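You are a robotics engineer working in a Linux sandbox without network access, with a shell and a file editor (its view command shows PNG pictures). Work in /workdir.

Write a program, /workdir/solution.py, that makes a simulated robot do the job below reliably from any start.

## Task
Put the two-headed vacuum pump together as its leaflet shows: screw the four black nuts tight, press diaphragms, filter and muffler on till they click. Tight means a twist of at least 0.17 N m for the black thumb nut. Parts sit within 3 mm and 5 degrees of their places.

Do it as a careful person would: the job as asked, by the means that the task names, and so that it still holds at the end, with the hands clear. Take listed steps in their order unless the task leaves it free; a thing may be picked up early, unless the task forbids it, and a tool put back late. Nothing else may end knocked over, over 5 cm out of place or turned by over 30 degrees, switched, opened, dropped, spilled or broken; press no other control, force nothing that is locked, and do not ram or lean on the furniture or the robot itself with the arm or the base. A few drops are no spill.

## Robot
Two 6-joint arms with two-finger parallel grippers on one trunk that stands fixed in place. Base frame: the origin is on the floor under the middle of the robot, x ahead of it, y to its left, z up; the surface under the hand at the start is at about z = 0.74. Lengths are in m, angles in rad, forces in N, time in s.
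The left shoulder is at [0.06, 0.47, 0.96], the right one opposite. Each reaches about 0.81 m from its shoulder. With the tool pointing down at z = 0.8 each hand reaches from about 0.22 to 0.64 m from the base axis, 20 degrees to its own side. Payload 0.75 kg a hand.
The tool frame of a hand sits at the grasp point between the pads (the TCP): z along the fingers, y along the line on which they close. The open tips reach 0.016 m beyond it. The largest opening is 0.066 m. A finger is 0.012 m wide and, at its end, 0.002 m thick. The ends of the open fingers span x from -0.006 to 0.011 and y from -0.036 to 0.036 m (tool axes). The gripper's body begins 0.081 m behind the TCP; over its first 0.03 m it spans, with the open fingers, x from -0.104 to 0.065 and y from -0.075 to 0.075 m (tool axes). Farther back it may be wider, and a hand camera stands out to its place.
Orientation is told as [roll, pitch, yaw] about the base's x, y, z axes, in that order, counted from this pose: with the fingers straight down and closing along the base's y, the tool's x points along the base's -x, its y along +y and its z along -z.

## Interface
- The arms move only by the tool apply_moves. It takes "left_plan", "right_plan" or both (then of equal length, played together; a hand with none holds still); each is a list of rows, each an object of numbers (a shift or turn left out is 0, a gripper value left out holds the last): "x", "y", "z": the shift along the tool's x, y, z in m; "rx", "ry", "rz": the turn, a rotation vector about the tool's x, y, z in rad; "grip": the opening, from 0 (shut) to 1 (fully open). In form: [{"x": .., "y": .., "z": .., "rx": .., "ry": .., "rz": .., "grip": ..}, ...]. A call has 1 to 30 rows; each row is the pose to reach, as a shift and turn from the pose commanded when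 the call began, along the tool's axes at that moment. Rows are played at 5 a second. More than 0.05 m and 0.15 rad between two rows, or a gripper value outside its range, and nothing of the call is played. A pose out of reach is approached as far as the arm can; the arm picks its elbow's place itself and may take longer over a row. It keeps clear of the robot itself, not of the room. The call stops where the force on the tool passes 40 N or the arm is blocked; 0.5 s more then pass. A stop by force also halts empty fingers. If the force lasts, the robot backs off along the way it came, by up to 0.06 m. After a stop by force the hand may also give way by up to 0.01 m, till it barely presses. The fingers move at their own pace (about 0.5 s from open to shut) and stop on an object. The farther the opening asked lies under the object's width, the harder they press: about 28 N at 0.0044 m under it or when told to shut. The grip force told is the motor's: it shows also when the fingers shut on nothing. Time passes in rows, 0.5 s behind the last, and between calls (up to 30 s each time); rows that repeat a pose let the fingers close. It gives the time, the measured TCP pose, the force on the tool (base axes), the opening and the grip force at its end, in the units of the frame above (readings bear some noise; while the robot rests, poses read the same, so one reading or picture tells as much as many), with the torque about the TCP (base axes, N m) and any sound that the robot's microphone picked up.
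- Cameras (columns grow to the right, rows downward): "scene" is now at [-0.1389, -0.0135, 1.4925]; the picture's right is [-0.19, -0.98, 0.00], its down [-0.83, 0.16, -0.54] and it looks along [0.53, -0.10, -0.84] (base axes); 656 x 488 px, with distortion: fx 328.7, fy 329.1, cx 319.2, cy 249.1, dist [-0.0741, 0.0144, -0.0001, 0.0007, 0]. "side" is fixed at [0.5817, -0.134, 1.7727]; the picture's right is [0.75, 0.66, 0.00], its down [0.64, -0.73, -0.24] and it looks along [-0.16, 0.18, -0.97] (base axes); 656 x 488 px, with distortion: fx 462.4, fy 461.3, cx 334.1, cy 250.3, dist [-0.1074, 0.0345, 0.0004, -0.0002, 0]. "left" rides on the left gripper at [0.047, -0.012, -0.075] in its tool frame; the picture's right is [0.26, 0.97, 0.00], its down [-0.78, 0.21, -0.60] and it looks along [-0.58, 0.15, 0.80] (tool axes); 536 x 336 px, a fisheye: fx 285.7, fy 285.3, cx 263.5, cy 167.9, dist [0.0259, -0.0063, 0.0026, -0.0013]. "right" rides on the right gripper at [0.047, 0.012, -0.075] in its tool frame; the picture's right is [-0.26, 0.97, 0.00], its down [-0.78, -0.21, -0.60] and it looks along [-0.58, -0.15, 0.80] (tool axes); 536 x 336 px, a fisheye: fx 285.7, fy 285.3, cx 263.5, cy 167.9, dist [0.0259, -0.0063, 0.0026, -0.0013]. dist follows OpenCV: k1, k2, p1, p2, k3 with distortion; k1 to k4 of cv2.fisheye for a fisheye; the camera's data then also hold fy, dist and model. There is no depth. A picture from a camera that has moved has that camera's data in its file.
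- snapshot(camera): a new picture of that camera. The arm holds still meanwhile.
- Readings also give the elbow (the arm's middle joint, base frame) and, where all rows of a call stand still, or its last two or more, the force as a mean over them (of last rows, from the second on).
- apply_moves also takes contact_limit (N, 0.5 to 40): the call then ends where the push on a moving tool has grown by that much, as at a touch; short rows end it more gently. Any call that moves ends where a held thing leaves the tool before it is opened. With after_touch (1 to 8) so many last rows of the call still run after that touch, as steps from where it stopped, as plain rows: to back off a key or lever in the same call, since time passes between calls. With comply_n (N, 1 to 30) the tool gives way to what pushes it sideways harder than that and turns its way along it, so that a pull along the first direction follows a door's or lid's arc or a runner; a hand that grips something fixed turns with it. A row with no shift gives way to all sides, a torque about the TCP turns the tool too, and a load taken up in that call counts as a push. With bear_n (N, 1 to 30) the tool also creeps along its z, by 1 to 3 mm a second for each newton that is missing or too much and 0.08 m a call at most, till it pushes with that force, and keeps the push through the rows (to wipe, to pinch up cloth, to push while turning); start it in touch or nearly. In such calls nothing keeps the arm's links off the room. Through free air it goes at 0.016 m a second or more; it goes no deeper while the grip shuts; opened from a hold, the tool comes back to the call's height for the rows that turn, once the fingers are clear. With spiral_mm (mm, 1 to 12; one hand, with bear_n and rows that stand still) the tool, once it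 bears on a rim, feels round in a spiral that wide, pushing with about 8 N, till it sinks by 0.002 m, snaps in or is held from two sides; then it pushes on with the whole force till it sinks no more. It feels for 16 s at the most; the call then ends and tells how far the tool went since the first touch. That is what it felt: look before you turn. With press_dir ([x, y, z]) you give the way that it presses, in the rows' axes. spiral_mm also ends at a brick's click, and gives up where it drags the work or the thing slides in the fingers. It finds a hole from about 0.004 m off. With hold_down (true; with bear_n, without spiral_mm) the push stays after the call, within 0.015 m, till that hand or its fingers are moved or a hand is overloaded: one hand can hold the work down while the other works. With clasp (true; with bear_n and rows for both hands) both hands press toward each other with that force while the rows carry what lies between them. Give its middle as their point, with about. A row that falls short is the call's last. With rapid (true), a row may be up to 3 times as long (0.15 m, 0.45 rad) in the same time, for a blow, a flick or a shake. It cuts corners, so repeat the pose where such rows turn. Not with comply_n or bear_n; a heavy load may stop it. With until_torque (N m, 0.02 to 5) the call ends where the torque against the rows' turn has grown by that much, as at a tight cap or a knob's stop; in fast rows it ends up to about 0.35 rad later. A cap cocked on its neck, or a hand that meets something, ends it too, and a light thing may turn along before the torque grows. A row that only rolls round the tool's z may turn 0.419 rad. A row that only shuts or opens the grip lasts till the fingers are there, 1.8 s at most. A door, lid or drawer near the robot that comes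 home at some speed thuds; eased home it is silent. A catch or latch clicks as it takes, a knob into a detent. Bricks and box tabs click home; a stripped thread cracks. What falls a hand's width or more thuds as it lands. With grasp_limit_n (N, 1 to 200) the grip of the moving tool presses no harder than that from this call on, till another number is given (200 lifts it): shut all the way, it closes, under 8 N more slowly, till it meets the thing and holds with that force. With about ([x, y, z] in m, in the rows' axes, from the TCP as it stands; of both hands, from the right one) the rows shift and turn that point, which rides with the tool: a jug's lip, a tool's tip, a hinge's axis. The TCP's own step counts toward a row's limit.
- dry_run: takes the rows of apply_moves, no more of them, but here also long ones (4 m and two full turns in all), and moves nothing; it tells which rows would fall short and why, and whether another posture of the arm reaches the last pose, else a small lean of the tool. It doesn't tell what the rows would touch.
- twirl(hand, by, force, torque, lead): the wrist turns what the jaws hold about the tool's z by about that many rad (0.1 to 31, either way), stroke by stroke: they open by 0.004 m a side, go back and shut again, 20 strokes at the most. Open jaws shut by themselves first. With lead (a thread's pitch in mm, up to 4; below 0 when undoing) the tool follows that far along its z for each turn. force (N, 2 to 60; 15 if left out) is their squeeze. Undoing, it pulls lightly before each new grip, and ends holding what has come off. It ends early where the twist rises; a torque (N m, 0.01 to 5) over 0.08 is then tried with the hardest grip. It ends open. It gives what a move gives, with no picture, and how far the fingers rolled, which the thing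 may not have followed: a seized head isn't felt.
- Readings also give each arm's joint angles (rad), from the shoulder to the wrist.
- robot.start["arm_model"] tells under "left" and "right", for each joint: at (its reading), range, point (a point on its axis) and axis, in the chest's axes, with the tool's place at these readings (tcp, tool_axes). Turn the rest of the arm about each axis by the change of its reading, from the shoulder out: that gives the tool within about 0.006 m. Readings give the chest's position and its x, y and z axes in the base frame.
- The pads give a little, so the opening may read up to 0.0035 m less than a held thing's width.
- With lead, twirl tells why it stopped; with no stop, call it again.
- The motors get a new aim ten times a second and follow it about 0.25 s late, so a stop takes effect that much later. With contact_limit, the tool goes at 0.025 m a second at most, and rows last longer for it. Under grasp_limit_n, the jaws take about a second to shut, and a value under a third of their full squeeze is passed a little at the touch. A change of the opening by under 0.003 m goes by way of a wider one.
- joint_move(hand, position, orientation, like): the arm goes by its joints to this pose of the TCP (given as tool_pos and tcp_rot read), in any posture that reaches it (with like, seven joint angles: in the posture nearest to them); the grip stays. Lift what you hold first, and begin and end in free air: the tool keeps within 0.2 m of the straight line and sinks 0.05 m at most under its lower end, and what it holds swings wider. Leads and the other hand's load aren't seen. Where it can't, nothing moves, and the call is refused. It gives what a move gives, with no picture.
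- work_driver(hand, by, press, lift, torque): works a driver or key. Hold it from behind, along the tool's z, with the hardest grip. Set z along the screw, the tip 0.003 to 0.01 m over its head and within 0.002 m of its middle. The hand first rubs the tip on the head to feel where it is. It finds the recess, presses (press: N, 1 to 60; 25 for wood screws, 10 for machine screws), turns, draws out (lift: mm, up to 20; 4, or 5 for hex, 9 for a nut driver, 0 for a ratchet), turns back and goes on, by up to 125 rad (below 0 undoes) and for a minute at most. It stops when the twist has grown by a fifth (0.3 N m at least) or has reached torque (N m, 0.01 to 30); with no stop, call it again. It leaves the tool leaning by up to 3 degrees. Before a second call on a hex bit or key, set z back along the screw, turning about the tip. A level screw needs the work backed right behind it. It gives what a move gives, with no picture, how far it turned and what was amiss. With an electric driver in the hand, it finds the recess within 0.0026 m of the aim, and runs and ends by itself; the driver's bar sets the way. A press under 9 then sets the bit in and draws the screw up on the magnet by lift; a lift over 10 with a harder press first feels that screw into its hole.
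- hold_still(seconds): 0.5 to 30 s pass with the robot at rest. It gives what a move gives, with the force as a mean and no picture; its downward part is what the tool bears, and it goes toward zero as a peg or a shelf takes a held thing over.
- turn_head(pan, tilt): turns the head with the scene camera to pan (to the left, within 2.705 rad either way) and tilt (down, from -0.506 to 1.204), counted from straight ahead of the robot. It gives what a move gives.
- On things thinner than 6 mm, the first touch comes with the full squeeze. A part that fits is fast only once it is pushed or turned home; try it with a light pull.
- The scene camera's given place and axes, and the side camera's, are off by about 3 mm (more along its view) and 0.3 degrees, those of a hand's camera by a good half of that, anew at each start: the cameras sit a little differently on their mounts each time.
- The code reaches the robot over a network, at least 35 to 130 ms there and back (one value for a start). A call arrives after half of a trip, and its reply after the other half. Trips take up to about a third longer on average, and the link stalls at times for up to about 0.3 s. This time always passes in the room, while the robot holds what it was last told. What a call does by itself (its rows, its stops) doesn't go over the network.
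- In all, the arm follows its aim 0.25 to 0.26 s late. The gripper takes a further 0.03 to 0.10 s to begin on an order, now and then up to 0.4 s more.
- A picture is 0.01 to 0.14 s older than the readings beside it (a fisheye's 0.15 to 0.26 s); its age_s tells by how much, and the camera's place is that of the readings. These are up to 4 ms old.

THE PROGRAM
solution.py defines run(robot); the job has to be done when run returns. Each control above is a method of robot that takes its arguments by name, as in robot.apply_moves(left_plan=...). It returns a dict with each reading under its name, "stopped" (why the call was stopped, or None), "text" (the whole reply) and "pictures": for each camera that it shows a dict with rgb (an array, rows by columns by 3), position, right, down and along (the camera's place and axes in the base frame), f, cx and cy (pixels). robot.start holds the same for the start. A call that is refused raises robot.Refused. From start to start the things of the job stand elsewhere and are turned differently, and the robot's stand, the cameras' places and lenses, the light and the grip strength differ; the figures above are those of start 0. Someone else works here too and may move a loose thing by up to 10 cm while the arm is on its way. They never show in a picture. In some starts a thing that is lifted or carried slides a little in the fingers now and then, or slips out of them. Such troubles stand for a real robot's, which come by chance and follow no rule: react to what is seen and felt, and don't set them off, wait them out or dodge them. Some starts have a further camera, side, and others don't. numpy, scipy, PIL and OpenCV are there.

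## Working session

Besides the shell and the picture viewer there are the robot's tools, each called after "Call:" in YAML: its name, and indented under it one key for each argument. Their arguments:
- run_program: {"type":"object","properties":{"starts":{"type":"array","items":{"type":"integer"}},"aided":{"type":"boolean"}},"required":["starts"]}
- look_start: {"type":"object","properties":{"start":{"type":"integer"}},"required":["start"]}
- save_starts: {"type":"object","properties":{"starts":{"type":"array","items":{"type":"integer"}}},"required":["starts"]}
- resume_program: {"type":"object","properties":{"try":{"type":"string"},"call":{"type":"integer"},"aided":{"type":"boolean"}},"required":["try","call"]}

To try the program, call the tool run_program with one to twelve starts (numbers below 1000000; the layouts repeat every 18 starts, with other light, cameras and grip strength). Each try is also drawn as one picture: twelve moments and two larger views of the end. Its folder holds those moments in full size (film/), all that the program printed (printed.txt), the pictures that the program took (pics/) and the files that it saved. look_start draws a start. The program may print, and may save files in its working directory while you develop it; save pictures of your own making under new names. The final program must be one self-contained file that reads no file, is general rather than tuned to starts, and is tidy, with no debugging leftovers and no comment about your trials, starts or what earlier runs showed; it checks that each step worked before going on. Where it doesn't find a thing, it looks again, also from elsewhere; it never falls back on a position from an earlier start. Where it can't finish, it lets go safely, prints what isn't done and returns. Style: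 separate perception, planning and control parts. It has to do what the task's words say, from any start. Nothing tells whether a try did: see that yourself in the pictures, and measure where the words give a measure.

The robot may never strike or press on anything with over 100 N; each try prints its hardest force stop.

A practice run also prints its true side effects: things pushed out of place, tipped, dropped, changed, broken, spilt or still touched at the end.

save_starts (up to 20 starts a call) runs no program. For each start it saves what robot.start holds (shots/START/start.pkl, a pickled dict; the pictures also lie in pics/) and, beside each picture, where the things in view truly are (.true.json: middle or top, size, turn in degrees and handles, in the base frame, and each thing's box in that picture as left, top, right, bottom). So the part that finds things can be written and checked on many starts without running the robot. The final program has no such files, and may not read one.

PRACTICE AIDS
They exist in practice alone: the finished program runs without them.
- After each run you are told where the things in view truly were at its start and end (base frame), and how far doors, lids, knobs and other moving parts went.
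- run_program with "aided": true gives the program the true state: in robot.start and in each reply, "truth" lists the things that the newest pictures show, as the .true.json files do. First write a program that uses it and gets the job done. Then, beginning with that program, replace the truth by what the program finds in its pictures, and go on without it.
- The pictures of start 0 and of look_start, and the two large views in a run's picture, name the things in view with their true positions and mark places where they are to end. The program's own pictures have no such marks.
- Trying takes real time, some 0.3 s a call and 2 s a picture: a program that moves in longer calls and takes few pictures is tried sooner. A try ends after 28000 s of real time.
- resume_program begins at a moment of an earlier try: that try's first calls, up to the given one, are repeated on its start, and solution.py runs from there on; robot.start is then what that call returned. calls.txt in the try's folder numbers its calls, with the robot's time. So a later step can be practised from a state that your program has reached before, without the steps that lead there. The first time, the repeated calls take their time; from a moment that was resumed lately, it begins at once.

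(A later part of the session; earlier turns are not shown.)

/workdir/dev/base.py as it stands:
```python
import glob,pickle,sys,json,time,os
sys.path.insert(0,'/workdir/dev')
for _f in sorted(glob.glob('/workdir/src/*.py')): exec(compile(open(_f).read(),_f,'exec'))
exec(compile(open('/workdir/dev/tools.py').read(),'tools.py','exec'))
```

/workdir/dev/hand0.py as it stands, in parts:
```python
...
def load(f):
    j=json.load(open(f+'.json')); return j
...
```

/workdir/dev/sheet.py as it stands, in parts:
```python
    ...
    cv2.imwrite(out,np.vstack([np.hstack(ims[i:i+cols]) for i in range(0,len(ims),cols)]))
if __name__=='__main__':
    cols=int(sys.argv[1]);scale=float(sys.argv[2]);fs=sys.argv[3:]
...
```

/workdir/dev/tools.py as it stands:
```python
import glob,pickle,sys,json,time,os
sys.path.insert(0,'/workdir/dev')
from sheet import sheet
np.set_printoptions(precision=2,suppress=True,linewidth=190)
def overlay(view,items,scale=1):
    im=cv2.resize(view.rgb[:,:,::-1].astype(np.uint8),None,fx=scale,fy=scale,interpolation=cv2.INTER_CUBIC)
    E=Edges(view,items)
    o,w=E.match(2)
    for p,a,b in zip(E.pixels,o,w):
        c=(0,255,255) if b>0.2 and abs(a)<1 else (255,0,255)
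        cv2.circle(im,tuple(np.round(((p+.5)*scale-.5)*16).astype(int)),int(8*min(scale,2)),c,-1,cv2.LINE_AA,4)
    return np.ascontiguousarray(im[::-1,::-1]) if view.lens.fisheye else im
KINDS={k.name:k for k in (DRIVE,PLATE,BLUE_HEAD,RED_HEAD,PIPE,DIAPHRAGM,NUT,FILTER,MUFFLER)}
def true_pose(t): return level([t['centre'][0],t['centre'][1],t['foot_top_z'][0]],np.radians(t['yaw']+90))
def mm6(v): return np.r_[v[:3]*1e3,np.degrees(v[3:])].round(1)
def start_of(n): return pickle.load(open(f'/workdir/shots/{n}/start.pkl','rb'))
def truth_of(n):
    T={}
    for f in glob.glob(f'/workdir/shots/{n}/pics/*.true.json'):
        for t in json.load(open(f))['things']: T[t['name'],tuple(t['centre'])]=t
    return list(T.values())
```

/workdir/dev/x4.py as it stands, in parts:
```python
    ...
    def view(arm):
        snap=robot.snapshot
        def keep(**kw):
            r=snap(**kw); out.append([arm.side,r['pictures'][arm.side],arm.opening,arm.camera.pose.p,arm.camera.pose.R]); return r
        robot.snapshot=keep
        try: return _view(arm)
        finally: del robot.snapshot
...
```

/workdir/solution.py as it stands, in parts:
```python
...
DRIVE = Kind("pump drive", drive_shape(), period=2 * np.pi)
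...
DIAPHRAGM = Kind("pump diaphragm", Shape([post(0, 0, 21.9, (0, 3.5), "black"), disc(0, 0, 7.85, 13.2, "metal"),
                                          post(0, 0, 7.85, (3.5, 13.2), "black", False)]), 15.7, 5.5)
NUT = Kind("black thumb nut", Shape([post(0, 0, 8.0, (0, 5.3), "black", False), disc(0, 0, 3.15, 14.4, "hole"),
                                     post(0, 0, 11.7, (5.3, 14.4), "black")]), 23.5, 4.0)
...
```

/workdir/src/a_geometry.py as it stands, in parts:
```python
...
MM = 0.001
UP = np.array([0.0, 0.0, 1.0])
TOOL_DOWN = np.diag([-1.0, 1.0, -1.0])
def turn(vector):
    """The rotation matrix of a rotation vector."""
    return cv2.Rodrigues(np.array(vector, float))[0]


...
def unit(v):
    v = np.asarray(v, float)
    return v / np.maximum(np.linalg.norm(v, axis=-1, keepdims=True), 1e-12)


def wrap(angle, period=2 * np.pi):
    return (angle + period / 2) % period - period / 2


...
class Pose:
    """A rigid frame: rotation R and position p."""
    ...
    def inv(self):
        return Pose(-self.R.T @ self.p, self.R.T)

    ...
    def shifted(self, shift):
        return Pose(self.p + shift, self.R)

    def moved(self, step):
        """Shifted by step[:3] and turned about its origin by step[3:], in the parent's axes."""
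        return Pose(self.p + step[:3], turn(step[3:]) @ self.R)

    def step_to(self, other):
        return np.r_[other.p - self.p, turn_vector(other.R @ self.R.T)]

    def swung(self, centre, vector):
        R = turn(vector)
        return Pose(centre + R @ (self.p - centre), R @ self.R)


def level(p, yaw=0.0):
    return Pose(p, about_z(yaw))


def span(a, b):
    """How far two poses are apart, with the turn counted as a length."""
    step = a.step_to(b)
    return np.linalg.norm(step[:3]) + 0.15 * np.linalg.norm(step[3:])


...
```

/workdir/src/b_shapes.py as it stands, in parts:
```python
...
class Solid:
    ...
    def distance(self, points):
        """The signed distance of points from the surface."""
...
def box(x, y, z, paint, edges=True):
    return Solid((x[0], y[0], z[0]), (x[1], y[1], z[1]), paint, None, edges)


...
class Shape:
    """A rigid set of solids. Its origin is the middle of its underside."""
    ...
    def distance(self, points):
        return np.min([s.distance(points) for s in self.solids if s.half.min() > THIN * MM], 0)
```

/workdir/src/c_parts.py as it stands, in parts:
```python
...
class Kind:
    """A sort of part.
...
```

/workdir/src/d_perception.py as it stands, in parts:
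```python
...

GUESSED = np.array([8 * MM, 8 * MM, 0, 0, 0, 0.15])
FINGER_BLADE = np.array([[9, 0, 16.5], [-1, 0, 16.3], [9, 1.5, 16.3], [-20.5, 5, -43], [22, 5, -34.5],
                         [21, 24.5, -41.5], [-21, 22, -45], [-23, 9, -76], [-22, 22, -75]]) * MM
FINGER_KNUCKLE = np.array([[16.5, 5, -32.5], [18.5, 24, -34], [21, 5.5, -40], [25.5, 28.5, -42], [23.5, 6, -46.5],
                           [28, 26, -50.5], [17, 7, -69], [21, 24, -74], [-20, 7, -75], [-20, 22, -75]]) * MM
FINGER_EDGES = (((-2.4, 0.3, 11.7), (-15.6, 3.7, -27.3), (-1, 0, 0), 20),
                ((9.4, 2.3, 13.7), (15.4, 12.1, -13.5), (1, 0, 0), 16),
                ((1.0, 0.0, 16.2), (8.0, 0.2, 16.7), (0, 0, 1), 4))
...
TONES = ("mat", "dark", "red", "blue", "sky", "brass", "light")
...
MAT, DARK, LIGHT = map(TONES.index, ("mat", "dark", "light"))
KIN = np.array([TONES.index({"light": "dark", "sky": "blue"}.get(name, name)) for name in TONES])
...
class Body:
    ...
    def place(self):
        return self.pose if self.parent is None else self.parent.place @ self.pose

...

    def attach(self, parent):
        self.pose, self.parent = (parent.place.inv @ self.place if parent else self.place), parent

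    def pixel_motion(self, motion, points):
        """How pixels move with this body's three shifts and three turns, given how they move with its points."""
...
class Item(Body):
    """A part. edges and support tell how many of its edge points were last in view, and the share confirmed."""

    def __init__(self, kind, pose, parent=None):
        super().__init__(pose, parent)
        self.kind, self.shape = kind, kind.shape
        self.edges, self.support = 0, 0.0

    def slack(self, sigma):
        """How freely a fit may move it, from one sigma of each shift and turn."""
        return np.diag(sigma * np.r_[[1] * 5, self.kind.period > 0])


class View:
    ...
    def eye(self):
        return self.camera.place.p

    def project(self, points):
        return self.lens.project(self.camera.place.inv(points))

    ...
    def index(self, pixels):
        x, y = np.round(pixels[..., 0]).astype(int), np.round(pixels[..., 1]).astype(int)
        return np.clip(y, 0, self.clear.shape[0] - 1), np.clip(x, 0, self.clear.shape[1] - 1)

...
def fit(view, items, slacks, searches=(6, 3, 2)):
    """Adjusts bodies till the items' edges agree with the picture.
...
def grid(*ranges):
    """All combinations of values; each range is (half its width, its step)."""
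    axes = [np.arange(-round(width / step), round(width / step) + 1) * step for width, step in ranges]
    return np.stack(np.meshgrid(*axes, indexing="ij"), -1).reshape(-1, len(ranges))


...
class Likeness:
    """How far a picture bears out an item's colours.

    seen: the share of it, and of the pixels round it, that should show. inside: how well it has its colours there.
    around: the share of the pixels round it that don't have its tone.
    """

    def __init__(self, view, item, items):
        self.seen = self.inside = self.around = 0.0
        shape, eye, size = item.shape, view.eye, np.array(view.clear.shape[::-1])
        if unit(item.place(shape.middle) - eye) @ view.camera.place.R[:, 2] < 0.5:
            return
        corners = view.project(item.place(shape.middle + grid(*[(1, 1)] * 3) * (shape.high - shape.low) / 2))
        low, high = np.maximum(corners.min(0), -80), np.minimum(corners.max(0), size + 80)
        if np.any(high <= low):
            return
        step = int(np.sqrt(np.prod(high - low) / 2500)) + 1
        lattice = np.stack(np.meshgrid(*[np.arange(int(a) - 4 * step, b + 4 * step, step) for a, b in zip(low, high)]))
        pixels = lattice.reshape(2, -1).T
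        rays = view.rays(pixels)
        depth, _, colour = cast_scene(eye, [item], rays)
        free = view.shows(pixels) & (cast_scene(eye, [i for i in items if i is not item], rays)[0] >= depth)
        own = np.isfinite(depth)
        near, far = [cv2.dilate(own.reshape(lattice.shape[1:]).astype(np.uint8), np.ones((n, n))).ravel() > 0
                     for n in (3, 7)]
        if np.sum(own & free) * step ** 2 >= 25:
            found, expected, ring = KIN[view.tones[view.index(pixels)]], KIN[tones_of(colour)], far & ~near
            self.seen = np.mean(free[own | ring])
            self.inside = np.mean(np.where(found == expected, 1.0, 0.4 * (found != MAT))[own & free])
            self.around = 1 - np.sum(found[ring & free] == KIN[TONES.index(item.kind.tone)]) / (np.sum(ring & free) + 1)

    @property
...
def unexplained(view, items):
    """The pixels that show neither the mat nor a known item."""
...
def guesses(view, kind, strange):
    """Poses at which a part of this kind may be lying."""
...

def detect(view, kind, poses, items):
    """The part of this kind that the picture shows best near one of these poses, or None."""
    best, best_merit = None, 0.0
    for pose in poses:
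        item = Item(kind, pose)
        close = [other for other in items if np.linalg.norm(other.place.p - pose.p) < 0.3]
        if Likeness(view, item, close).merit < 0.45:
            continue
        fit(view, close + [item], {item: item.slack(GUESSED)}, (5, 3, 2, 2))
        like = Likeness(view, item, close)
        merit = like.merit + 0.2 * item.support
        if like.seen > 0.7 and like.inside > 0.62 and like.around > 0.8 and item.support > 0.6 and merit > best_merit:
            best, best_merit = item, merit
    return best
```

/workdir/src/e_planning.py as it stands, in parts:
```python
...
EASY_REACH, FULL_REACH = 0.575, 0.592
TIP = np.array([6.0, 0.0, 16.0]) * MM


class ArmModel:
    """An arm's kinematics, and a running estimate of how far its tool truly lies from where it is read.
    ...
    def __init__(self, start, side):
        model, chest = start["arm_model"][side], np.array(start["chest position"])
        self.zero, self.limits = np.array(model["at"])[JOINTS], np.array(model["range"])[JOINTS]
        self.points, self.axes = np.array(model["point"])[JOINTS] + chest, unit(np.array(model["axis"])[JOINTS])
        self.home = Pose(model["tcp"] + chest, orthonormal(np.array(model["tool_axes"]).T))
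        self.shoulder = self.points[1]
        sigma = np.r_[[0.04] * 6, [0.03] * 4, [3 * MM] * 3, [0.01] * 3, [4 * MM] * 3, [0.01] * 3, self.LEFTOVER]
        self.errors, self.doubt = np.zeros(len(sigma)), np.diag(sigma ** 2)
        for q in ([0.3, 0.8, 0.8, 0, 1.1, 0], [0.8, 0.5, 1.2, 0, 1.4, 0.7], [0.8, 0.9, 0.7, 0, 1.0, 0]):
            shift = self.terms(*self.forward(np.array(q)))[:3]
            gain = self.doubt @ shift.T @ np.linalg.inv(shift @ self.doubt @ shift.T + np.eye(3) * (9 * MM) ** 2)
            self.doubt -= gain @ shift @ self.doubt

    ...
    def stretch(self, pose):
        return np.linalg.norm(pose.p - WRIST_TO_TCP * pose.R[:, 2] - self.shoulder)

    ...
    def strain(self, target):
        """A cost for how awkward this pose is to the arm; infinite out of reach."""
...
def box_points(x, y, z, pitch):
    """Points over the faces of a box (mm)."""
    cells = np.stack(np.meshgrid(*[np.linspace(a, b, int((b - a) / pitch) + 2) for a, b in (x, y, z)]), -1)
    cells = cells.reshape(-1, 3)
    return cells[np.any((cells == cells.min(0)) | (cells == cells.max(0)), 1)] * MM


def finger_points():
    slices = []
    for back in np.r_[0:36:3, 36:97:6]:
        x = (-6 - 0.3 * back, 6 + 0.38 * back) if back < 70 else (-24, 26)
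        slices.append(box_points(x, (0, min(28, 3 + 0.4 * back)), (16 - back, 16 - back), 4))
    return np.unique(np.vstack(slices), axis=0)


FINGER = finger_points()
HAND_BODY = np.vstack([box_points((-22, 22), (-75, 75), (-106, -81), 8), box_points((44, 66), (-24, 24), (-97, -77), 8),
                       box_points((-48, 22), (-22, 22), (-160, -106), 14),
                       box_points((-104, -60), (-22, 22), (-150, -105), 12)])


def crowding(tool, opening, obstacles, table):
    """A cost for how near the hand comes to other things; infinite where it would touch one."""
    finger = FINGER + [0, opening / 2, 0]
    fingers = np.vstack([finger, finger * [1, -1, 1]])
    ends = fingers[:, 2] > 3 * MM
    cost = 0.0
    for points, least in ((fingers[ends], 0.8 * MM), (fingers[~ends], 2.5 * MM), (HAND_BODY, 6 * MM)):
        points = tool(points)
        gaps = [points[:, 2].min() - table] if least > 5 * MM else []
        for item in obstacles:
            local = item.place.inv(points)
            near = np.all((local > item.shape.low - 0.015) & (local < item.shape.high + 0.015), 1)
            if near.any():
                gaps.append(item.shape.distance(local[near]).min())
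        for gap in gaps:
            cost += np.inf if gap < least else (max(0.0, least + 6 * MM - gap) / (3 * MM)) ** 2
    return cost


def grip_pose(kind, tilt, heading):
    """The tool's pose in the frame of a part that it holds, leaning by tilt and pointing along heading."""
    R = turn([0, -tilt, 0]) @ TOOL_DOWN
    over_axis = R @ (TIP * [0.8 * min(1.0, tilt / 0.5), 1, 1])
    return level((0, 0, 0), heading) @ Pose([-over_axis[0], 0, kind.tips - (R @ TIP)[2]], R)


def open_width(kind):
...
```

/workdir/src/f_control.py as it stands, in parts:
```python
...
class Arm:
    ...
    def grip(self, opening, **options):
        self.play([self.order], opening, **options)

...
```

View /workdir/dev/out/a.png

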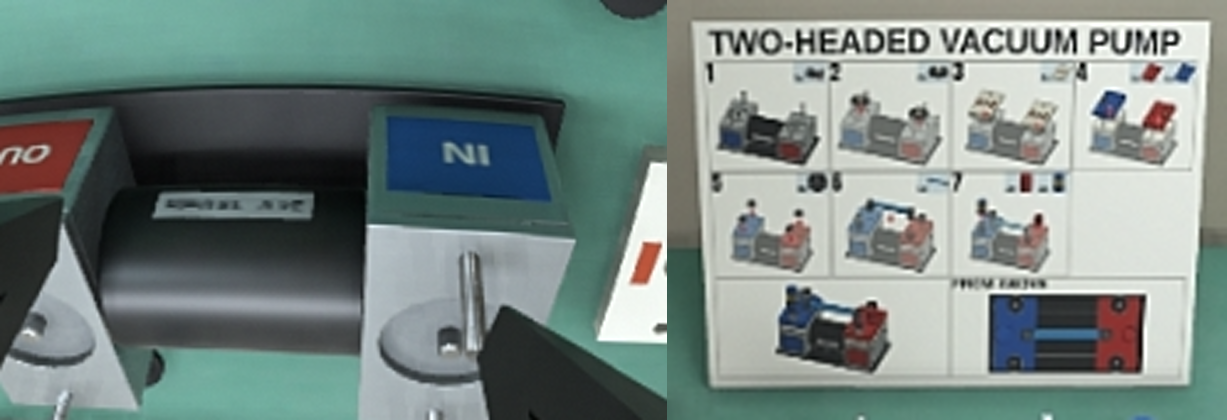

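```bash
cd /workdir; python3 - <<'E'
s=open('src/d_perception.py').read()
s=s.replace('''GUESSED = np.array([8 * MM, 8 * MM, 0, 0, 0, 0.15])
''','''GUESSED = np.array([8 * MM, 8 * MM, 0, 0, 0, 0.15])
LYING = np.array([2.5 * MM, 2.5 * MM, 0, 0, 0, 0.04])
STANDING = np.array([0.5 * MM, 0.5 * MM, 0, 0, 0, 0.003])
HELD = np.array([1.2 * MM, 1.0 * MM, 1.2 * MM, 0.015, 0.04, 0.015])
PLACED = np.array([0.5 * MM, 0.5 * MM, 2.0 * MM, 0.01, 0.01, 0.005])
FITTED = np.array([0.15 * MM, 0.15 * MM, 0, 0, 0, 0.002])
''')
s=s.replace('''    """A part. edges and support tell how many of its edge points were last in view, and the share confirmed."""

    def __init__(self, kind, pose, parent=None):
        super().__init__(pose, parent)
        self.kind, self.shape = kind, kind.shape
        self.edges, self.support = 0, 0.0

    def slack(self, sigma):
        """How freely a fit may move it, from one sigma of each shift and turn."""
        return np.diag(sigma * np.r_[[1] * 5, self.kind.period > 0])
''','''    """A part. play is one sigma of each shift and turn by which a fit may move it.

    edges and support tell how many of its edge points were last in view, and the share confirmed.
    """

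    def __init__(self, kind, pose, play=LYING):
        super().__init__(pose)
        self.kind, self.shape, self.play = kind, kind.shape, play
        self.edges, self.support = 0, 0.0

    def attach(self, parent, play):
        self.pose, self.parent, self.play = (parent.place.inv @ self.place if parent else self.place), parent, play

    def slack(self):
        """A square root of the covariance that its play amounts to; a round part doesn't turn about its axis."""
        root = np.diag(self.play)
        if not self.kind.period:
            root[3:] -= np.outer(self.pose.R[:, 2], self.pose.R[:, 2]) @ root[3:]
        return root
''')
s=s.replace('''    def attach(self, parent):
        self.pose, self.parent = (parent.place.inv @ self.place if parent else self.place), parent

''','')
s=s.replace('''    around: the share of the pixels round it that don't have its tone.
''','''    around: the share of the pixels round it that don't have its tone. ground: the share of them that show the mat.
''')
s=s.replace("self.seen = self.inside = self.around = 0.0","self.seen = self.inside = self.around = self.ground = 0.0")
s=s.replace('''            self.around = 1 - np.sum(found[ring & free] == KIN[TONES.index(item.kind.tone)]) / (np.sum(ring & free) + 1)
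''','''            beside = np.append(found[ring & free], MAT)
            self.around, self.ground = np.mean(beside != KIN[TONES.index(item.kind.tone)]), np.mean(beside == MAT)
''')
i=s.index('def detect(')
s=s[:i]+'''def detect(view, kind, poses, items):
    """The part of this kind that the picture shows best near one of these poses, or None."""
    best, best_merit = None, 0.0
    for pose in poses:
        item = Item(kind, pose, GUESSED)
        close = [other for other in items if np.linalg.norm(other.place.p - pose.p) < 0.3]
        if Likeness(view, item, close).merit < 0.45:
            continue
        fit(view, close + [item], {item: item.slack()}, (5, 3, 2, 2))
        like = Likeness(view, item, close)
        merit = like.merit + 0.2 * item.support
        plain = like.seen > 0.7 and like.inside > 0.62 and like.around > 0.8 and like.ground > 0.45
        if plain and item.support > 0.6 and merit > best_merit:
            best, best_merit = item, merit
    return best


class Bench:
    """What is known of the parts, kept up from picture to picture. The drive is the landmark for all else."""

    def __init__(self):
        self.items, self.drive = [], None
        self.overview, self.open_ground = None, None

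    def others(self, item):
        return [other for other in self.items if other is not item]

    def loose(self, kind):
        return [item for item in self.items if item.kind is kind and item.parent is None]

    def missing(self):
        return [kind for kind in (DRIVE,) + PARTS if sum(item.kind is kind for item in self.items) < kind.count]

    def track(self, view, carrier, root, searches):
        """Fits the parts and the camera's carrier to a picture; root is the slack of that carrier."""
        before = {item: item.pose for item in self.items}
        fit(view, self.items, {carrier: root, **{item: item.slack() for item in self.items}}, searches)
        for item in self.items:
            if item.support < 0.45 or item.edges < 10:
                item.pose = before[item]

    def review(self, view):
        """Forgets the loose parts that the picture shows to be gone, and looks for those that are missing."""
        for item in self.items[:]:
            if item.parent is None and item is not self.drive and item.support < 0.7:
                like = Likeness(view, item, self.items)
                if like.seen > 0.75 and (like.inside < 0.5 or like.around < 0.6):
                    self.items.remove(item)
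        strange = unexplained(view, self.items) if self.missing() else None
        for kind in self.missing():
            while kind in self.missing() and (self.drive or kind is DRIVE):
                item = detect(view, kind, list(filter(self.within, guesses(view, kind, strange))), self.items)
                if item is None:
                    break
                item.play = STANDING if kind is DRIVE else LYING
                self.items.append(item)
                self.drive, strange = self.items[0], unexplained(view, self.items)

    def within(self, pose):
        """Whether a place belongs to this kit's part of the bench."""
        return 0.2 < pose.p[0] < 0.9 and abs(pose.p[1] - (self.drive.pose.p[1] if self.drive else 0.0)) < 0.44

    def map_ground(self, view):
        """Keeps, from a picture of the whole bench, where nothing but the mat and the known parts are."""
        other = cv2.morphologyEx(unexplained(view, self.items).astype(np.uint8), cv2.MORPH_OPEN, np.ones((2, 2)))
        self.overview, self.open_ground = view, view.clear & (other == 0)

    def on_mat(self, points):
        return self.open_ground[self.overview.index(self.overview.project(points))].all(-1)
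'''
open('src/d_perception.py','w').write(s)

s=open('src/e_planning.py').read()
s=s.replace("TIP = np.array([6.0, 0.0, 16.0]) * MM\n","PAD, HEEL = np.array([4.0, 0.0, 14.0]) * MM, np.array([9.0, 0.0, 16.4]) * MM\nTILTS = np.radians(np.arange(8, 61, 4))\n")
s=s.replace("[4 * MM] * 3, [0.01] * 3, self.LEFTOVER]","[8 * MM] * 3, [0.015] * 3, self.LEFTOVER]").replace("np.eye(3) * (9 * MM) ** 2","np.eye(3) * (12 * MM) ** 2")
i=s.index('def finger_points')
s=s[:i]+'''def finger_points():
    slices = []
    for back in np.r_[0:36:3, 36:97:6]:
        x = (max(-23, -1 - 0.34 * back), 9 + 0.25 * back if back < 50 else 28)
        slices.append(box_points(x, (0, min(28, 2.2 + 0.36 * back)), (16.4 - back, 16.4 - back), 4))
    return np.unique(np.vstack(slices), axis=0)


FINGER = finger_points()
HAND_BODY = np.vstack([box_points((-22, 22), (-75, 75), (-106, -81), 8), box_points((44, 66), (-24, 24), (-97, -77), 8),
                       box_points((-48, 22), (-22, 22), (-160, -106), 14),
                       box_points((-104, -60), (-22, 22), (-150, -105), 12),
                       box_points((-30, 30), (-30, 30), (-240, -160), 20)])
ROBOT_BASE = Item(Kind("robot's base", Shape([box((-200, 215), (-700, 700), (0, 845), "black")]), 1, "dark", 0, 0), Pose())


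def finger_pair(opening):
    finger = FINGER + [0, opening / 2, 0]
    return np.vstack([finger, finger * [1, -1, 1]])


def gaps(points, obstacles, reach):
    """The least distance of the points from each obstacle that they come within reach of."""
    found = []
    for item in obstacles + [ROBOT_BASE]:
        local = item.place.inv(points)
        near = np.all((local > item.shape.low - reach) & (local < item.shape.high + reach), 1)
        if near.any():
            found.append(item.shape.distance(local[near]).min())
    return found


def crowding(tool, opening, obstacles):
    """A cost for how near the hand comes to other things; infinite where it would touch one."""
    fingers, body = finger_pair(opening), tool(HAND_BODY)
    ends = fingers[:, 2] > 3 * MM
    spare = np.r_[np.array(gaps(tool(fingers[ends]), obstacles, 0.01)) - 0.8 * MM,
                  np.array(gaps(tool(fingers[~ends]), obstacles, 0.01)) - 2.5 * MM,
                  np.array(gaps(body, obstacles, 0.015) + [body[:, 2].min() - TABLE]) - 6 * MM]
    return np.inf if spare.min() < 0 else np.sum((np.maximum(0.0, 6 * MM - spare) / (3 * MM)) ** 2)


def grip_pose(hold, tilt, heading):
    """The tool's pose in the frame of a part that it holds, leaning by tilt and pointing along heading."""
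    R = turn([0, -tilt, 0]) @ TOOL_DOWN
    return level((0, hold.aside, 0), heading) @ Pose([-(R @ PAD)[0], 0, hold.tips - (R @ HEEL)[2]], R)


def backed_off(tool, distance):
    """The pose from which the hand comes to this one: above it and a little behind."""
    return tool.shifted(distance * unit(UP - tool.R[:, 2]))


class Site:
    """A place at which an arm is to take a part up or put it down, with room to lift it by rise."""

    def __init__(self, model, pose, obstacles, rise=0.03):
        self.model, self.pose, self.rise = model, pose, rise
        self.obstacles = [item for item in obstacles if np.linalg.norm(item.place.p - pose.p) < 0.35]
        self.known = {}

    def cost(self, tool, opening):
        """How awkward it is to stand at this pose with the fingers open, and to come and go."""
        lifted = tool.shifted(self.rise * UP)
        if max(self.model.stretch(tool), self.model.stretch(lifted)) > FULL_REACH + 0.025:
            return np.inf
        cost = 0.0
        for term in (lambda: self.model.strain(tool), lambda: crowding(tool, opening, self.obstacles),
                     lambda: self.model.strain(lifted),
                     lambda: crowding(backed_off(tool, 0.015), opening, self.obstacles)):
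            if np.isfinite(cost):
                cost += term()
        return cost

    def options(self, hold, tilt):
        """The cost of each heading (in the part's frame) along which the hand can hold the part here."""
        if (hold, tilt) not in self.known:
            aside = wrap(hold.headings + self.pose.yaw - self.model.heading(self.pose.p))
            costs = {heading: 0.6 * angle ** 2 + self.cost(self.pose @ grip_pose(hold, tilt, heading), hold.opening)
                     for heading, angle in zip(hold.headings, aside) if abs(angle) < 1.4 or len(aside) == 2}
            self.known[hold, tilt] = {heading: cost for heading, cost in costs.items() if np.isfinite(cost)}
        return self.known[hold, tilt]


class Transfer:
    """One carry by one arm: the hold, the tool's pose in the part's frame, and the pose at which it is let go."""

    def __init__(self, cost, model, hold, grip, goal):
        self.cost, self.model, self.hold, self.grip, self.goal = cost, model, hold, grip, goal


def cheapest(plans):
    return min(filter(None, plans), key=lambda plan: plan.cost, default=None)


def plan_transfer(kind, hold, source, goal):
    """The best way to carry a part from one site to another with this hold, or None."""
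    best = None
    sites = sorted((source, goal), key=lambda site: -len(site.known))
    for tilt in TILTS:
        lean_cost = (tilt / 0.25) ** 2
        if best and best.cost < lean_cost + 1:
            break
        if all(site.options(hold, tilt) for site in sites):
            for take, take_cost in source.options(hold, tilt).items():
                for give, give_cost in goal.options(hold, tilt).items():
                    cost = lean_cost + take_cost + give_cost
                    if (give == take or not kind.period) and (not best or cost < best.cost):
                        best = Transfer(cost, source.model, hold, grip_pose(hold, tilt, take),
                                        goal.pose @ level((0, 0, 0), give - take))
    return best


def likenesses(kind, pose):
    """The poses that are as good as this one to a part of this kind."""
    return [pose, pose @ level((0, 0, 0), np.pi)] if kind.period == np.pi else [pose]


def free_spots(bench, item, models):
    """Poses at which there is room to lay a part down, the handiest for these arms first."""
    size = (item.shape.high - item.shape.low)[:2] / (2 * MM)
    outline = box_points((-size[0] - 12, size[0] + 12), (-size[1] - 12, size[1] + 12), (0, 0), 12)
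    places = np.pad(grid((0.16, 0.02), (0.32, 0.02)), ((0, 0), (0, 1))) + [0.47, 0.0, TABLE]
    spots = []
    for yaw in (np.radians([0, -25, 25, -50, 50, -75, 75]) if item.kind.period else [0.0]):
        points = places[:, None] + level((0, 0, 0), yaw)(outline)
        room = np.min([other.shape.distance(other.place.inv(points + 5 * MM * UP)).min(1)
                       for other in bench.others(item)], 0)
        far = sum(np.maximum(0, np.linalg.norm(places - model.shoulder, axis=1) - 0.56) ** 2 for model in models)
        cost = far / 0.04 ** 2 + np.maximum(0, 0.025 - room) / 0.004 + yaw ** 2
        cost += np.linalg.norm(places - item.place.p, axis=1) / 0.2
        spots += [(cost[i], level(places[i], yaw)) for i in np.flatnonzero((room > 4 * MM) & bench.on_mat(points))]
    return [pose for _, pose in sorted(spots, key=lambda spot: spot[0])]


def plan_fetch(bench, item, goal, rise, models):
    """The next carry that brings a loose part to its goal: straight there, else to a spot from which it can go on."""
    kind, obstacles = item.kind, bench.others(item)
    sources = [Site(model, item.place, obstacles) for model in models]
    goals = [Site(model, pose, obstacles, rise) for model in models for pose in likenesses(kind, goal)]
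    direct = cheapest(plan_transfer(kind, kind.holds[0], source, end)
                      for source in sources for end in goals if source.model is end.model)
    if direct and direct.cost < RELAY_COST:
        return direct
    takers = [(source, hold) for source in sources for hold in kind.holds
              if any(source.options(hold, tilt) for tilt in TILTS)]
    goals = [end for end in goals if any(end.options(kind.holds[0], tilt) for tilt in TILTS)]
    relays = []
    if takers and goals:
        for spot in free_spots(bench, item, {site.model for site in [takers[0][0], goals[0]]})[:60]:
            second = cheapest(plan_transfer(kind, kind.holds[0], Site(end.model, spot, obstacles), end) for end in goals)
            first = second and cheapest(plan_transfer(kind, hold, source, Site(source.model, pose, obstacles))
                                        for source, hold in takers for pose in likenesses(kind, spot))
            if first:
                first.cost += second.cost + 4 * kind.holds.index(first.hold)
                relays.append(first)
            if len(relays) == 4:
                break
    return cheapest([direct] + relays)


def plan_strokes(model, pose, obstacles):
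    """The lean and the two headings between which the hand can turn a nut that sits at this pose."""
    hold, site, best = NUT.holds[0], Site(model, level(pose.p, model.heading(pose.p)), obstacles, 6 * MM), None
    headings = np.radians(np.arange(-72, 73, 4))
    for tilt in TILTS[:9]:
        tools = [site.pose @ grip_pose(hold, tilt, heading) for heading in headings]
        easy = np.r_[False, [site.cost(tool, hold.opening) < STROKE_COST for tool in tools], False]
        for low, high in np.flatnonzero(np.diff(easy)).reshape(-1, 2):
            worth = headings[high - 1] - headings[low] - 2.5 * tilt
            if high - low > 5 and (not best or worth > best[0]):
                best = (worth, tilt, site.pose.yaw + headings[high - 1], site.pose.yaw + headings[low])
    return best and best[1:]


def between(start, end, shares):
    step = start.step_to(end)
    return [start.moved(share * step) for share in shares]


def plan_route(start, end, opening, load, obstacles):
    """The two poses by way of which the hand gets from start to end, as low as there is room.

    load is the part that it carries, or None.
    """
    points = np.vstack([finger_pair(opening), HAND_BODY])[::2]
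    if load:
        points = np.vstack([points, load.pose(box_points(*zip(load.shape.low / MM, load.shape.high / MM), 8))])

    def raised(tool, height):
        rise = max(0.0, height - tool(points)[:, 2].min())
        return tool.shifted(rise * UP - 0.25 * rise * unit(tool.R[:, 2] * [1, 1, 0]))

    margin = min([12 * MM] + [gap - MM for tool in (start, end) for gap in gaps(tool(points), obstacles, 0.012)])
    for height in TABLE + np.arange(0.025 if load else 0.055, 0.2, 0.015):
        way = raised(start, height), raised(end, height)
        shares = np.linspace(0, 1, int(span(*way) / 0.012) + 2)
        if all(min(gaps(tool(points), obstacles, 0.012) + [1]) > max(margin, 6 * MM) for tool in between(*way, shares)):
            break
    return way
'''
s=s.replace("PAD, HEEL","RELAY_COST, STROKE_COST = 22.0, 5.0\nPAD, HEEL",1)
open('src/e_planning.py','w').write(s)
E
cat > dev/plan2.py <<'E'
from base import *
def bench_of(n):
    b=Bench(); b.items=[Item(KINDS[t['name']],true_pose(t)) for t in truth_of(n) if t['name'] in KINDS]
    b.drive=[i for i in b.items if i.kind is DRIVE][0]
    b.on_mat=lambda P:((P[...,0]>.255)&(P[...,1]<.30)&(P[...,1]>-.345)).all(-1)
    return b
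if __name__=='__main__':
  for n in map(int,sys.argv[1:]):
    st=start_of(n); M={h:ArmModel(st,h) for h in('left','right')}; b=bench_of(n); name={m:h[0].upper() for h,m in M.items()}
    out=[]; T0=time.time()
    for seat in SEATS:
        goal=b.drive.pose@seat.pose; s=seat.name[:8]+':'
        for k in range(3):
            t0=time.time()
            its=sorted(b.loose(seat.kind),key=lambda i:abs(i.pose.p[1]-goal.p[1]*8))[:1]
            P=plan_fetch(b,its[0],goal,seat.mouth+.012,list(M.values()))
            if not P: s+=' NONE!!!!'; its[0].pose=goal; break
            it=its[0]; it.pose=P.goal
            s+=f' {name[P.model]}{P.cost:.0f}/t{180-np.degrees(P.grip.lean):.0f}'+('h%d'%it.kind.holds.index(P.hold) if P.hold is not it.kind.holds[0] else '')+(f'[{time.time()-t0:.0f}s]' if time.time()-t0>2 else '')
            if P.goal.p[2]>.76: break
            s+=f'>({P.goal.p[0]*1e3:.0f},{P.goal.p[1]*1e3:.0f},{np.degrees(P.goal.yaw):.0f})'
        its[0].attach(b.drive,FITTED)
        if seat.way=='screwed' and n==0:
            t0=time.time(); r=plan_strokes(P.model,goal,b.others(its[0])); s+=f' strokes {np.degrees(r)} {time.time()-t0:.1f}s'
        out.append(s)
    print(n,f'{time.time()-T0:.0f}s',' | '.join(out),flush=True)
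E
cd dev; (python3 plan2.py 0 1 2 3 4 5 6 7 8 > /tmp/p1 2>&1 & python3 plan2.py 9 10 11 12 13 14 15 16 17 > /tmp/p2 2>&1; wait); cat /tmp/p1 /tmp/p2
```

```text
Traceback (most recent call last):
  File "/workdir/dev/plan2.py", line 1, in <module>
    from base import *
  File "/workdir/dev/base.py", line 3, in <module>
    for _f in sorted(glob.glob('/workdir/src/*.py')): exec(compile(open(_f).read(),_f,'exec'))
                                                      ~~~~^^^^^^^^^^^^^^^^^^^^^^^^^^^^^^^^^^^^
  File "/workdir/src/f_control.py", line 17, in <module>
    class Arm:
  File "/workdir/src/f_control.py", line 139, in Arm
    def settle(self, target, tolerance, focus=TIP * [0, 1, 1], tries=3):
                                              ^^^
NameError: name 'TIP' is not defined
Traceback (most recent call last):
  File "/workdir/dev/plan2.py", line 1, in <module>
    from base import *
  File "/workdir/dev/base.py", line 3, in <module>
    for _f in sorted(glob.glob('/workdir/src/*.py')): exec(compile(open(_f).read(),_f,'exec'))
                                                      ~~~~^^^^^^^^^^^^^^^^^^^^^^^^^^^^^^^^^^^^
  File "/workdir/src/f_control.py", line 17, in <module>
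    class Arm:
  File "/workdir/src/f_control.py", line 139, in Arm
    def settle(self, target, tolerance, focus=TIP * [0, 1, 1], tries=3):
                                              ^^^
NameError: name 'TIP' is not defined
```

```bash
cd /workdir; sed -i 's/focus=TIP \* \[0, 1, 1\]/focus=PAD/' src/f_control.py; cd dev; export OMP_NUM_THREADS=1 OPENBLAS_NUM_THREADS=1; (python3 plan2.py 0 1 2 3 4 5 6 7 8 > /tmp/p1 2>&1 & python3 plan2.py 9 10 11 12 13 14 15 16 17 > /tmp/p2 2>&1; wait); cat /tmp/p1 /tmp/p2
```

```text
0 27s left dia: L9/t32 | right di: NONE!!!! | right va: R5/t16 | left val: L5/t28 | red head: L7/t8h1[4s]>(350,-20,0) R2/t16 | blue hea: R10/t8h1[3s]>(350,-20,0) L5/t28 | far left: L6/t28 strokes [ 32.    -3.24 -75.24] 0.9s | near lef: L2/t12 strokes [ 16.    12.01 -99.99] 2.4s | far righ: R3/t20 strokes [24.  79.8 -8.2] 1.7s | near rig: R1/t8 strokes [  8.   112.44 -31.56] 2.6s | link pip: R9/t8[3s]>(350,40,0) R8/t36 | inlet fi: R10/t44 | exhaust : L4/t20[2s]>(330,0,0) R1/t12
1 21s left dia: L11/t36 | right di: R8/t28 | right va: R2/t16 | left val: L12/t8h1[3s]>(350,220,0) L7/t28 | red head: L7/t8h1[3s]>(310,100,75) R2/t16 | blue hea: R20/t8h1[3s]>(310,20,-75) L15/t24 | far left: L6/t28 | near lef: L2/t12 | far righ: R4/t20 | near rig: R1/t8 | link pip: L15/t52 | inlet fi: R10/t44 | exhaust : L2/t12[3s]>(330,0,-24) R1/t12
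2 20s left dia: L8/t32 | right di: R6/t24 | right va: R5/t12 | left val: L11/t8h1[3s]>(410,180,0) L6/t28 | red head: L5/t12[3s]>(330,-80,-25) R3/t16 | blue hea: R10/t8h1[3s]>(350,-100,-25) L5/t28 | far left: L6/t28 | near lef: L2/t12 | far righ: R4/t20 | near rig: R1/t8 | link pip: R11/t32 | inlet fi: R10/t44 | exhaust : L5/t28[2s]>(330,0,-108) R1/t12
3 19s left dia: L11/t36 | right di: R6/t24 | right va: R3/t16 | left val: L11/t8h1[3s]>(310,160,-105) L6/t28 | red head: L6/t8[3s]>(310,-40,-75) R5/t16 | blue hea: R18/t8h1[3s]>(310,-40,-75) L13/t24 | far left: L6/t28 | near lef: L2/t12 | far righ: R4/t20 | near rig: R1/t8 | link pip: R8/t36 | inlet fi: R10/t44 | exhaust : L1/t12[3s]>(330,0,-36) R1/t12
4 19s left dia: L8/t32 | right di: R8/t32 | right va: R12/t8h2[3s]>(390,-220,0) R3/t16 | left val: L6/t28 | red head: L7/t8h1[3s]>(330,-40,0) R2/t16 | blue hea: R12/t8h1[3s]>(330,-40,-25) L7/t24 | far left: L6/t28 | near lef: L2/t12 | far righ: R4/t20 | near rig: R1/t8 | link pip: R16/t32 | inlet fi: R10/t44 | exhaust : L4/t24[2s]>(310,-20,-72) R1/t12
5 29s left dia: L6/t24 | right di: R4/t12 | right va: R11/t8h2[3s]>(570,-240,25) R2/t16 | left val: L12/t8h1[3s]>(370,200,0) L7/t28 | red head: L8/t8h1[5s]>(310,100,75) R2/t16 | blue hea: R13/t8h1[3s]>(330,-80,0) L8/t24 | far left: L6/t28 | near lef: L2/t12 | far righ: R4/t20 | near rig: R1/t8 | link pip: L11/t20[2s]>(390,60,0) R8/t36 | inlet fi: R10/t44 | exhaust : L4/t24[3s]>(310,-20,-72) R1/t12
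6 23s left dia: L6/t20 | right di: R7/t28 | right va: R2/t16 | left val: L5/t28 | red head: L6/t8[3s]>(310,-20,-75) R6/t16 | blue hea: R17/t8[3s]>(310,40,75) L16/t24 | far left: L6/t28 | near lef: L2/t12 | far righ: R3/t20[2s] | near rig: R1/t8 | link pip: R9/t8[2s]>(350,40,0) R8/t36 | inlet fi: R10/t44 | exhaust : L5/t24[2s]>(310,-20,-36) R1/t12
7 15s left dia: L9/t32 | right di: R6/t24 | right va: R3/t16 | left val: L6/t28 | red head: L8/t8h1[3s]>(310,20,75) R2/t16 | blue hea: R11/t8h1[3s]>(330,20,50) L7/t28 | far left: L6/t28 | near lef: L2/t12 | far righ: R4/t20 | near rig: R1/t8 | link pip: R14/t32 | inlet fi: R11/t44 | exhaust : L5/t28[2s]>(330,0,-60) R1/t12
8 21s left dia: L8/t32 | right di: R7/t24 | right va: R2/t16 | left val: L13/t8h1[3s]>(330,140,0) L8/t24 | red head: L7/t8h1[3s]>(310,100,75) R2/t16 | blue hea: R17/t8[4s]>(310,80,75) L16/t24 | far left: L6/t28 | near lef: L2/t12 | far righ: R4/t20 | near rig: R1/t8 | link pip: R8/t36 | inlet fi: R10/t44 | exhaust : L4/t24[3s]>(310,-20,-96) R1/t12
9 16s left dia: L8/t32 | right di: R20/t44 | right va: R2/t16 | left val: L6/t28 | red head: L6/t8[3s]>(310,-60,-75) R5/t16 | blue hea: R18/t8h1[3s]>(310,-60,-75) L13/t24 | far left: L6/t28 | near lef: L2/t12 | far righ: R4/t20 | near rig: R1/t8 | link pip: R13/t32 | inlet fi: R10/t44 | exhaust : L5/t24>(310,-20,-96) R1/t12
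10 16s left dia: L7/t28 | right di: NONE!!!! | right va: R2/t16 | left val: L5/t28 | red head: L6/t8[3s]>(310,-80,-75) R5/t16 | blue hea: R9/t8h1[3s]>(330,-100,-50) L5/t28 | far left: L6/t28 | near lef: L2/t12 | far righ: R4/t20 | near rig: R1/t8 | link pip: L19/t56 | inlet fi: R10/t40 | exhaust : L2/t8[2s]>(330,0,-36) R1/t12
11 17s left dia: L11/t40 | right di: R8/t32 | right va: R12/t8h2[3s]>(430,-240,0) R3/t16 | left val: L20/t52 | red head: L6/t8[3s]>(310,0,-75) R6/t16 | blue hea: R17/t8[3s]>(310,20,75) L16/t24 | far left: L6/t28 | near lef: L2/t12 | far righ: R3/t20 | near rig: R1/t8 | link pip: R10/t36 | inlet fi: R10/t44 | exhaust : L8/t36>(310,-20,-84) R1/t12
12 20s left dia: L6/t24 | right di: R7/t28 | right va: R2/t16 | left val: L6/t28 | red head: L7/t8h1[3s]>(330,60,25) R2/t16 | blue hea: R9/t8[3s]>(330,60,25) L8/t24 | far left: L6/t28 | near lef: L2/t12 | far righ: R3/t20 | near rig: R1/t8 | link pip: R11/t8[2s]>(350,40,0) R8/t36 | inlet fi: R10/t44 | exhaust : L3/t20[3s]>(330,0,-12) R1/t12
13 24s left dia: L7/t28 | right di: NONE!!!! | right va: R2/t16 | left val: L11/t8h1[3s]>(430,160,0) L6/t28 | red head: L11/t8h1[4s]>(410,100,25) R6/t32 | blue hea: R16/t36h1[4s]>(350,140,0) L5/t28 | far left: L6/t28 | near lef: L2/t12 | far righ: R4/t20 | near rig: R1/t8 | link pip: R16/t8[2s]>(310,0,25) R8/t36 | inlet fi: R10/t44 | exhaust : L5/t28[2s]>(330,0,-84) R1/t12
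14 21s left dia: L10/t36 | right di: R9/t28 | right va: R2/t16 | left val: L13/t8h1[3s]>(330,120,0) L7/t24 | red head: L6/t8[3s]>(310,-20,-75) R6/t16 | blue hea: R12/t8h1[3s]>(330,-20,-50) L7/t24 | far left: L6/t28 | near lef: L2/t12 | far righ: R4/t20 | near rig: R1/t8 | link pip: R9/t8[2s]>(350,40,0) R8/t36 | inlet fi: R10/t44 | exhaust : L6/t28>(330,0,-72) R1/t12
15 15s left dia: L9/t32 | right di: R7/t28 | right va: R4/t12 | left val: L5/t28 | red head: L6/t8[3s]>(310,-20,-75) R6/t16 | blue hea: R12/t8h1[3s]>(330,-20,-75) L6/t28 | far left: L6/t28 | near lef: L2/t12 | far righ: R4/t20 | near rig: R1/t8 | link pip: L17/t56 | inlet fi: R10/t44 | exhaust : L4/t24[2s]>(310,-20,-96) R1/t12
16 21s left dia: L16/t44 | right di: R7/t24 | right va: R12/t8h2[3s]>(410,-240,0) R3/t16 | left val: L5/t28 | red head: L7/t8h1[3s]>(330,0,25) R2/t16 | blue hea: R12/t8h1[3s]>(330,20,0) L7/t24 | far left: L6/t28 | near lef: L2/t12 | far righ: R4/t20 | near rig: R1/t8 | link pip: L19/t56 | inlet fi: R10/t44 | exhaust : L1/t8[3s]>(330,0,-36) R1/t12
17 21s left dia: L18/t44 | right di: R7/t24 | right va: R14/t12 | left val: L7/t28 | red head: L7/t8h1[3s]>(330,0,25) R2/t16 | blue hea: R12/t8h1[3s]>(330,20,0) L7/t24 | far left: L6/t28 | near lef: L2/t12 | far righ: R3/t20 | near rig: R1/t8 | link pip: R9/t8[3s]>(310,0,25) R8/t36 | inlet fi: R10/t44 | exhaust : L5/t28[2s]>(330,0,-60) R1/t12
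```

```bash
cd /workdir/dev; cat > plan3.py <<'E'
from plan2 import *
for n in (0,9,10,13,16,17,11):
    st=start_of(n); b=bench_of(n)
    it=min(b.loose(DIAPHRAGM),key=lambda i:abs(i.pose.p[1]+.025)); sg=np.sign(it.pose.p[1]+.025); M=ArmModel(st,'left' if sg>0 else 'right')
    print(n,it.pose.p[:2].round(3).tolist())
    for ob,tag in (([b.drive],'drive'),(b.others(it),'all')):
      for lim in (.58,.59):
        s=''
        for rolls in ((0,),(-20,-10,0,10,20)):
          best=(-1,)
          for t in range(24,64,3):
            for a in range(20,101,5):
              for r in rolls:
                g=grip_pose(DIAPHRAGM.holds[0],np.radians(t),0); g=g.swung(g(PAD),g.R[:,2]*np.radians(r))
                tool=level(it.pose.p,-sg*np.radians(a))@g
                if M.stretch(tool)>lim: continue
                f=finger_pair(.024); f=f[f[:,2]<.003]; B=tool(HAND_BODY)
                c1=min(gaps(tool(f),[o for o in ob],.03)+[.03]); c2=min(gaps(B,ob,.03)+[B[:,2].min()-.74])
                best=max(best,(round(1e3*min(c1,c2-.003),1),round(c1*1e3,1),round(c2*1e3,1),t,a,r))
          s+=f'  {[float(x) for x in best]}'
        print('   ',tag,lim,s)
E
export OMP_NUM_THREADS=1 OPENBLAS_NUM_THREADS=1; python3 plan3.py
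```

```text
0 [0.662, -0.094]
    drive 0.58   [5.1, 13.0, 8.1, 57.0, 65.0, 0.0]  [5.1, 13.0, 8.1, 57.0, 65.0, 0.0]
    drive 0.59   [5.4, 13.0, 8.4, 51.0, 65.0, 0.0]  [8.2, 14.6, 11.2, 54.0, 70.0, -10.0]
    all 0.58   [-0.3, 7.8, 2.7, 51.0, 60.0, 0.0]  [-0.2, 3.7, 2.8, 57.0, 65.0, 10.0]
    all 0.59   [-0.3, 7.8, 2.7, 51.0, 60.0, 0.0]  [7.2, 7.2, 10.2, 48.0, 65.0, 20.0]
9 [0.649, -0.104]
    drive 0.58   [10.8, 11.1, 13.8, 54.0, 70.0, 0.0]  [12.8, 12.8, 17.0, 51.0, 70.0, 10.0]
    drive 0.59   [14.6, 14.6, 19.5, 51.0, 75.0, 0.0]  [14.6, 14.6, 19.5, 51.0, 75.0, 0.0]
    all 0.58   [3.1, 3.1, 8.8, 45.0, 65.0, 0.0]  [3.6, 3.6, 8.7, 45.0, 65.0, -10.0]
    all 0.59   [5.7, 5.7, 13.5, 39.0, 65.0, 0.0]  [5.7, 5.7, 13.5, 39.0, 65.0, 0.0]
10 [0.648, -0.097]
    drive 0.58   [6.0, 6.0, 13.8, 54.0, 70.0, 0.0]  [8.2, 8.3, 11.2, 54.0, 70.0, 10.0]
    drive 0.59   [10.6, 10.6, 13.8, 54.0, 75.0, 0.0]  [10.6, 10.6, 13.8, 54.0, 75.0, 0.0]
    all 0.58   [6.0, 6.0, 13.3, 54.0, 70.0, 0.0]  [6.9, 6.9, 10.2, 54.0, 70.0, 20.0]
    all 0.59   [10.6, 10.6, 13.8, 54.0, 75.0, 0.0]  [10.6, 10.6, 13.8, 54.0, 75.0, 0.0]
13 [0.633, -0.103]
    drive 0.58   [2.8, 2.8, 8.1, 57.0, 75.0, 0.0]  [5.2, 5.2, 10.2, 54.0, 75.0, 20.0]
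    drive 0.59   [5.3, 5.3, 13.8, 54.0, 80.0, 0.0]  [8.4, 8.4, 16.0, 51.0, 80.0, 20.0]
    all 0.58   [1.2, 1.2, 4.2, 54.0, 75.0, 0.0]  [3.9, 3.9, 9.2, 51.0, 75.0, 10.0]
    all 0.59   [3.7, 3.7, 9.9, 51.0, 80.0, 0.0]  [7.2, 7.2, 10.4, 51.0, 80.0, 10.0]
16 [0.636, 0.07]
    drive 0.58   [10.8, 12.1, 13.8, 54.0, 70.0, 0.0]  [11.8, 11.8, 16.0, 51.0, 65.0, -20.0]
    drive 0.59   [10.8, 15.4, 13.8, 54.0, 75.0, 0.0]  [14.6, 14.6, 21.8, 48.0, 70.0, -20.0]
    all 0.58   [6.9, 10.8, 9.9, 51.0, 70.0, 0.0]  [9.6, 9.6, 13.1, 48.0, 65.0, -10.0]
    all 0.59   [9.4, 9.4, 15.5, 48.0, 70.0, 0.0]  [13.8, 13.8, 18.0, 45.0, 70.0, -20.0]
17 [0.674, 0.103]
    drive 0.58   [27.7, 30.0, 30.7, 45.0, 50.0, 0.0]  [27.7, 30.0, 30.7, 45.0, 50.0, 0.0]
    drive 0.59   [30.0, 30.0, 33.4, 42.0, 50.0, 0.0]  [30.0, 30.0, 33.4, 42.0, 50.0, 0.0]
    all 0.58   [9.8, 11.0, 12.8, 42.0, 35.0, 0.0]  [15.5, 15.5, 21.1, 42.0, 35.0, -20.0]
    all 0.59   [10.1, 11.6, 13.1, 39.0, 35.0, 0.0]  [16.7, 16.7, 23.2, 39.0, 35.0, -20.0]
11 [0.665, 0.102]
    drive 0.58   [29.7, 30.0, 32.7, 42.0, 50.0, 0.0]  [29.7, 30.0, 32.7, 42.0, 50.0, 0.0]
    drive 0.59   [30.0, 30.0, 36.3, 42.0, 55.0, 0.0]  [30.0, 30.0, 36.3, 42.0, 55.0, 0.0]
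    all 0.58   [22.2, 30.0, 25.2, 42.0, 50.0, 0.0]  [23.5, 30.0, 26.5, 42.0, 50.0, 10.0]
    all 0.59   [27.8, 30.0, 30.8, 39.0, 50.0, 0.0]  [28.2, 30.0, 31.2, 39.0, 50.0, 10.0]
```

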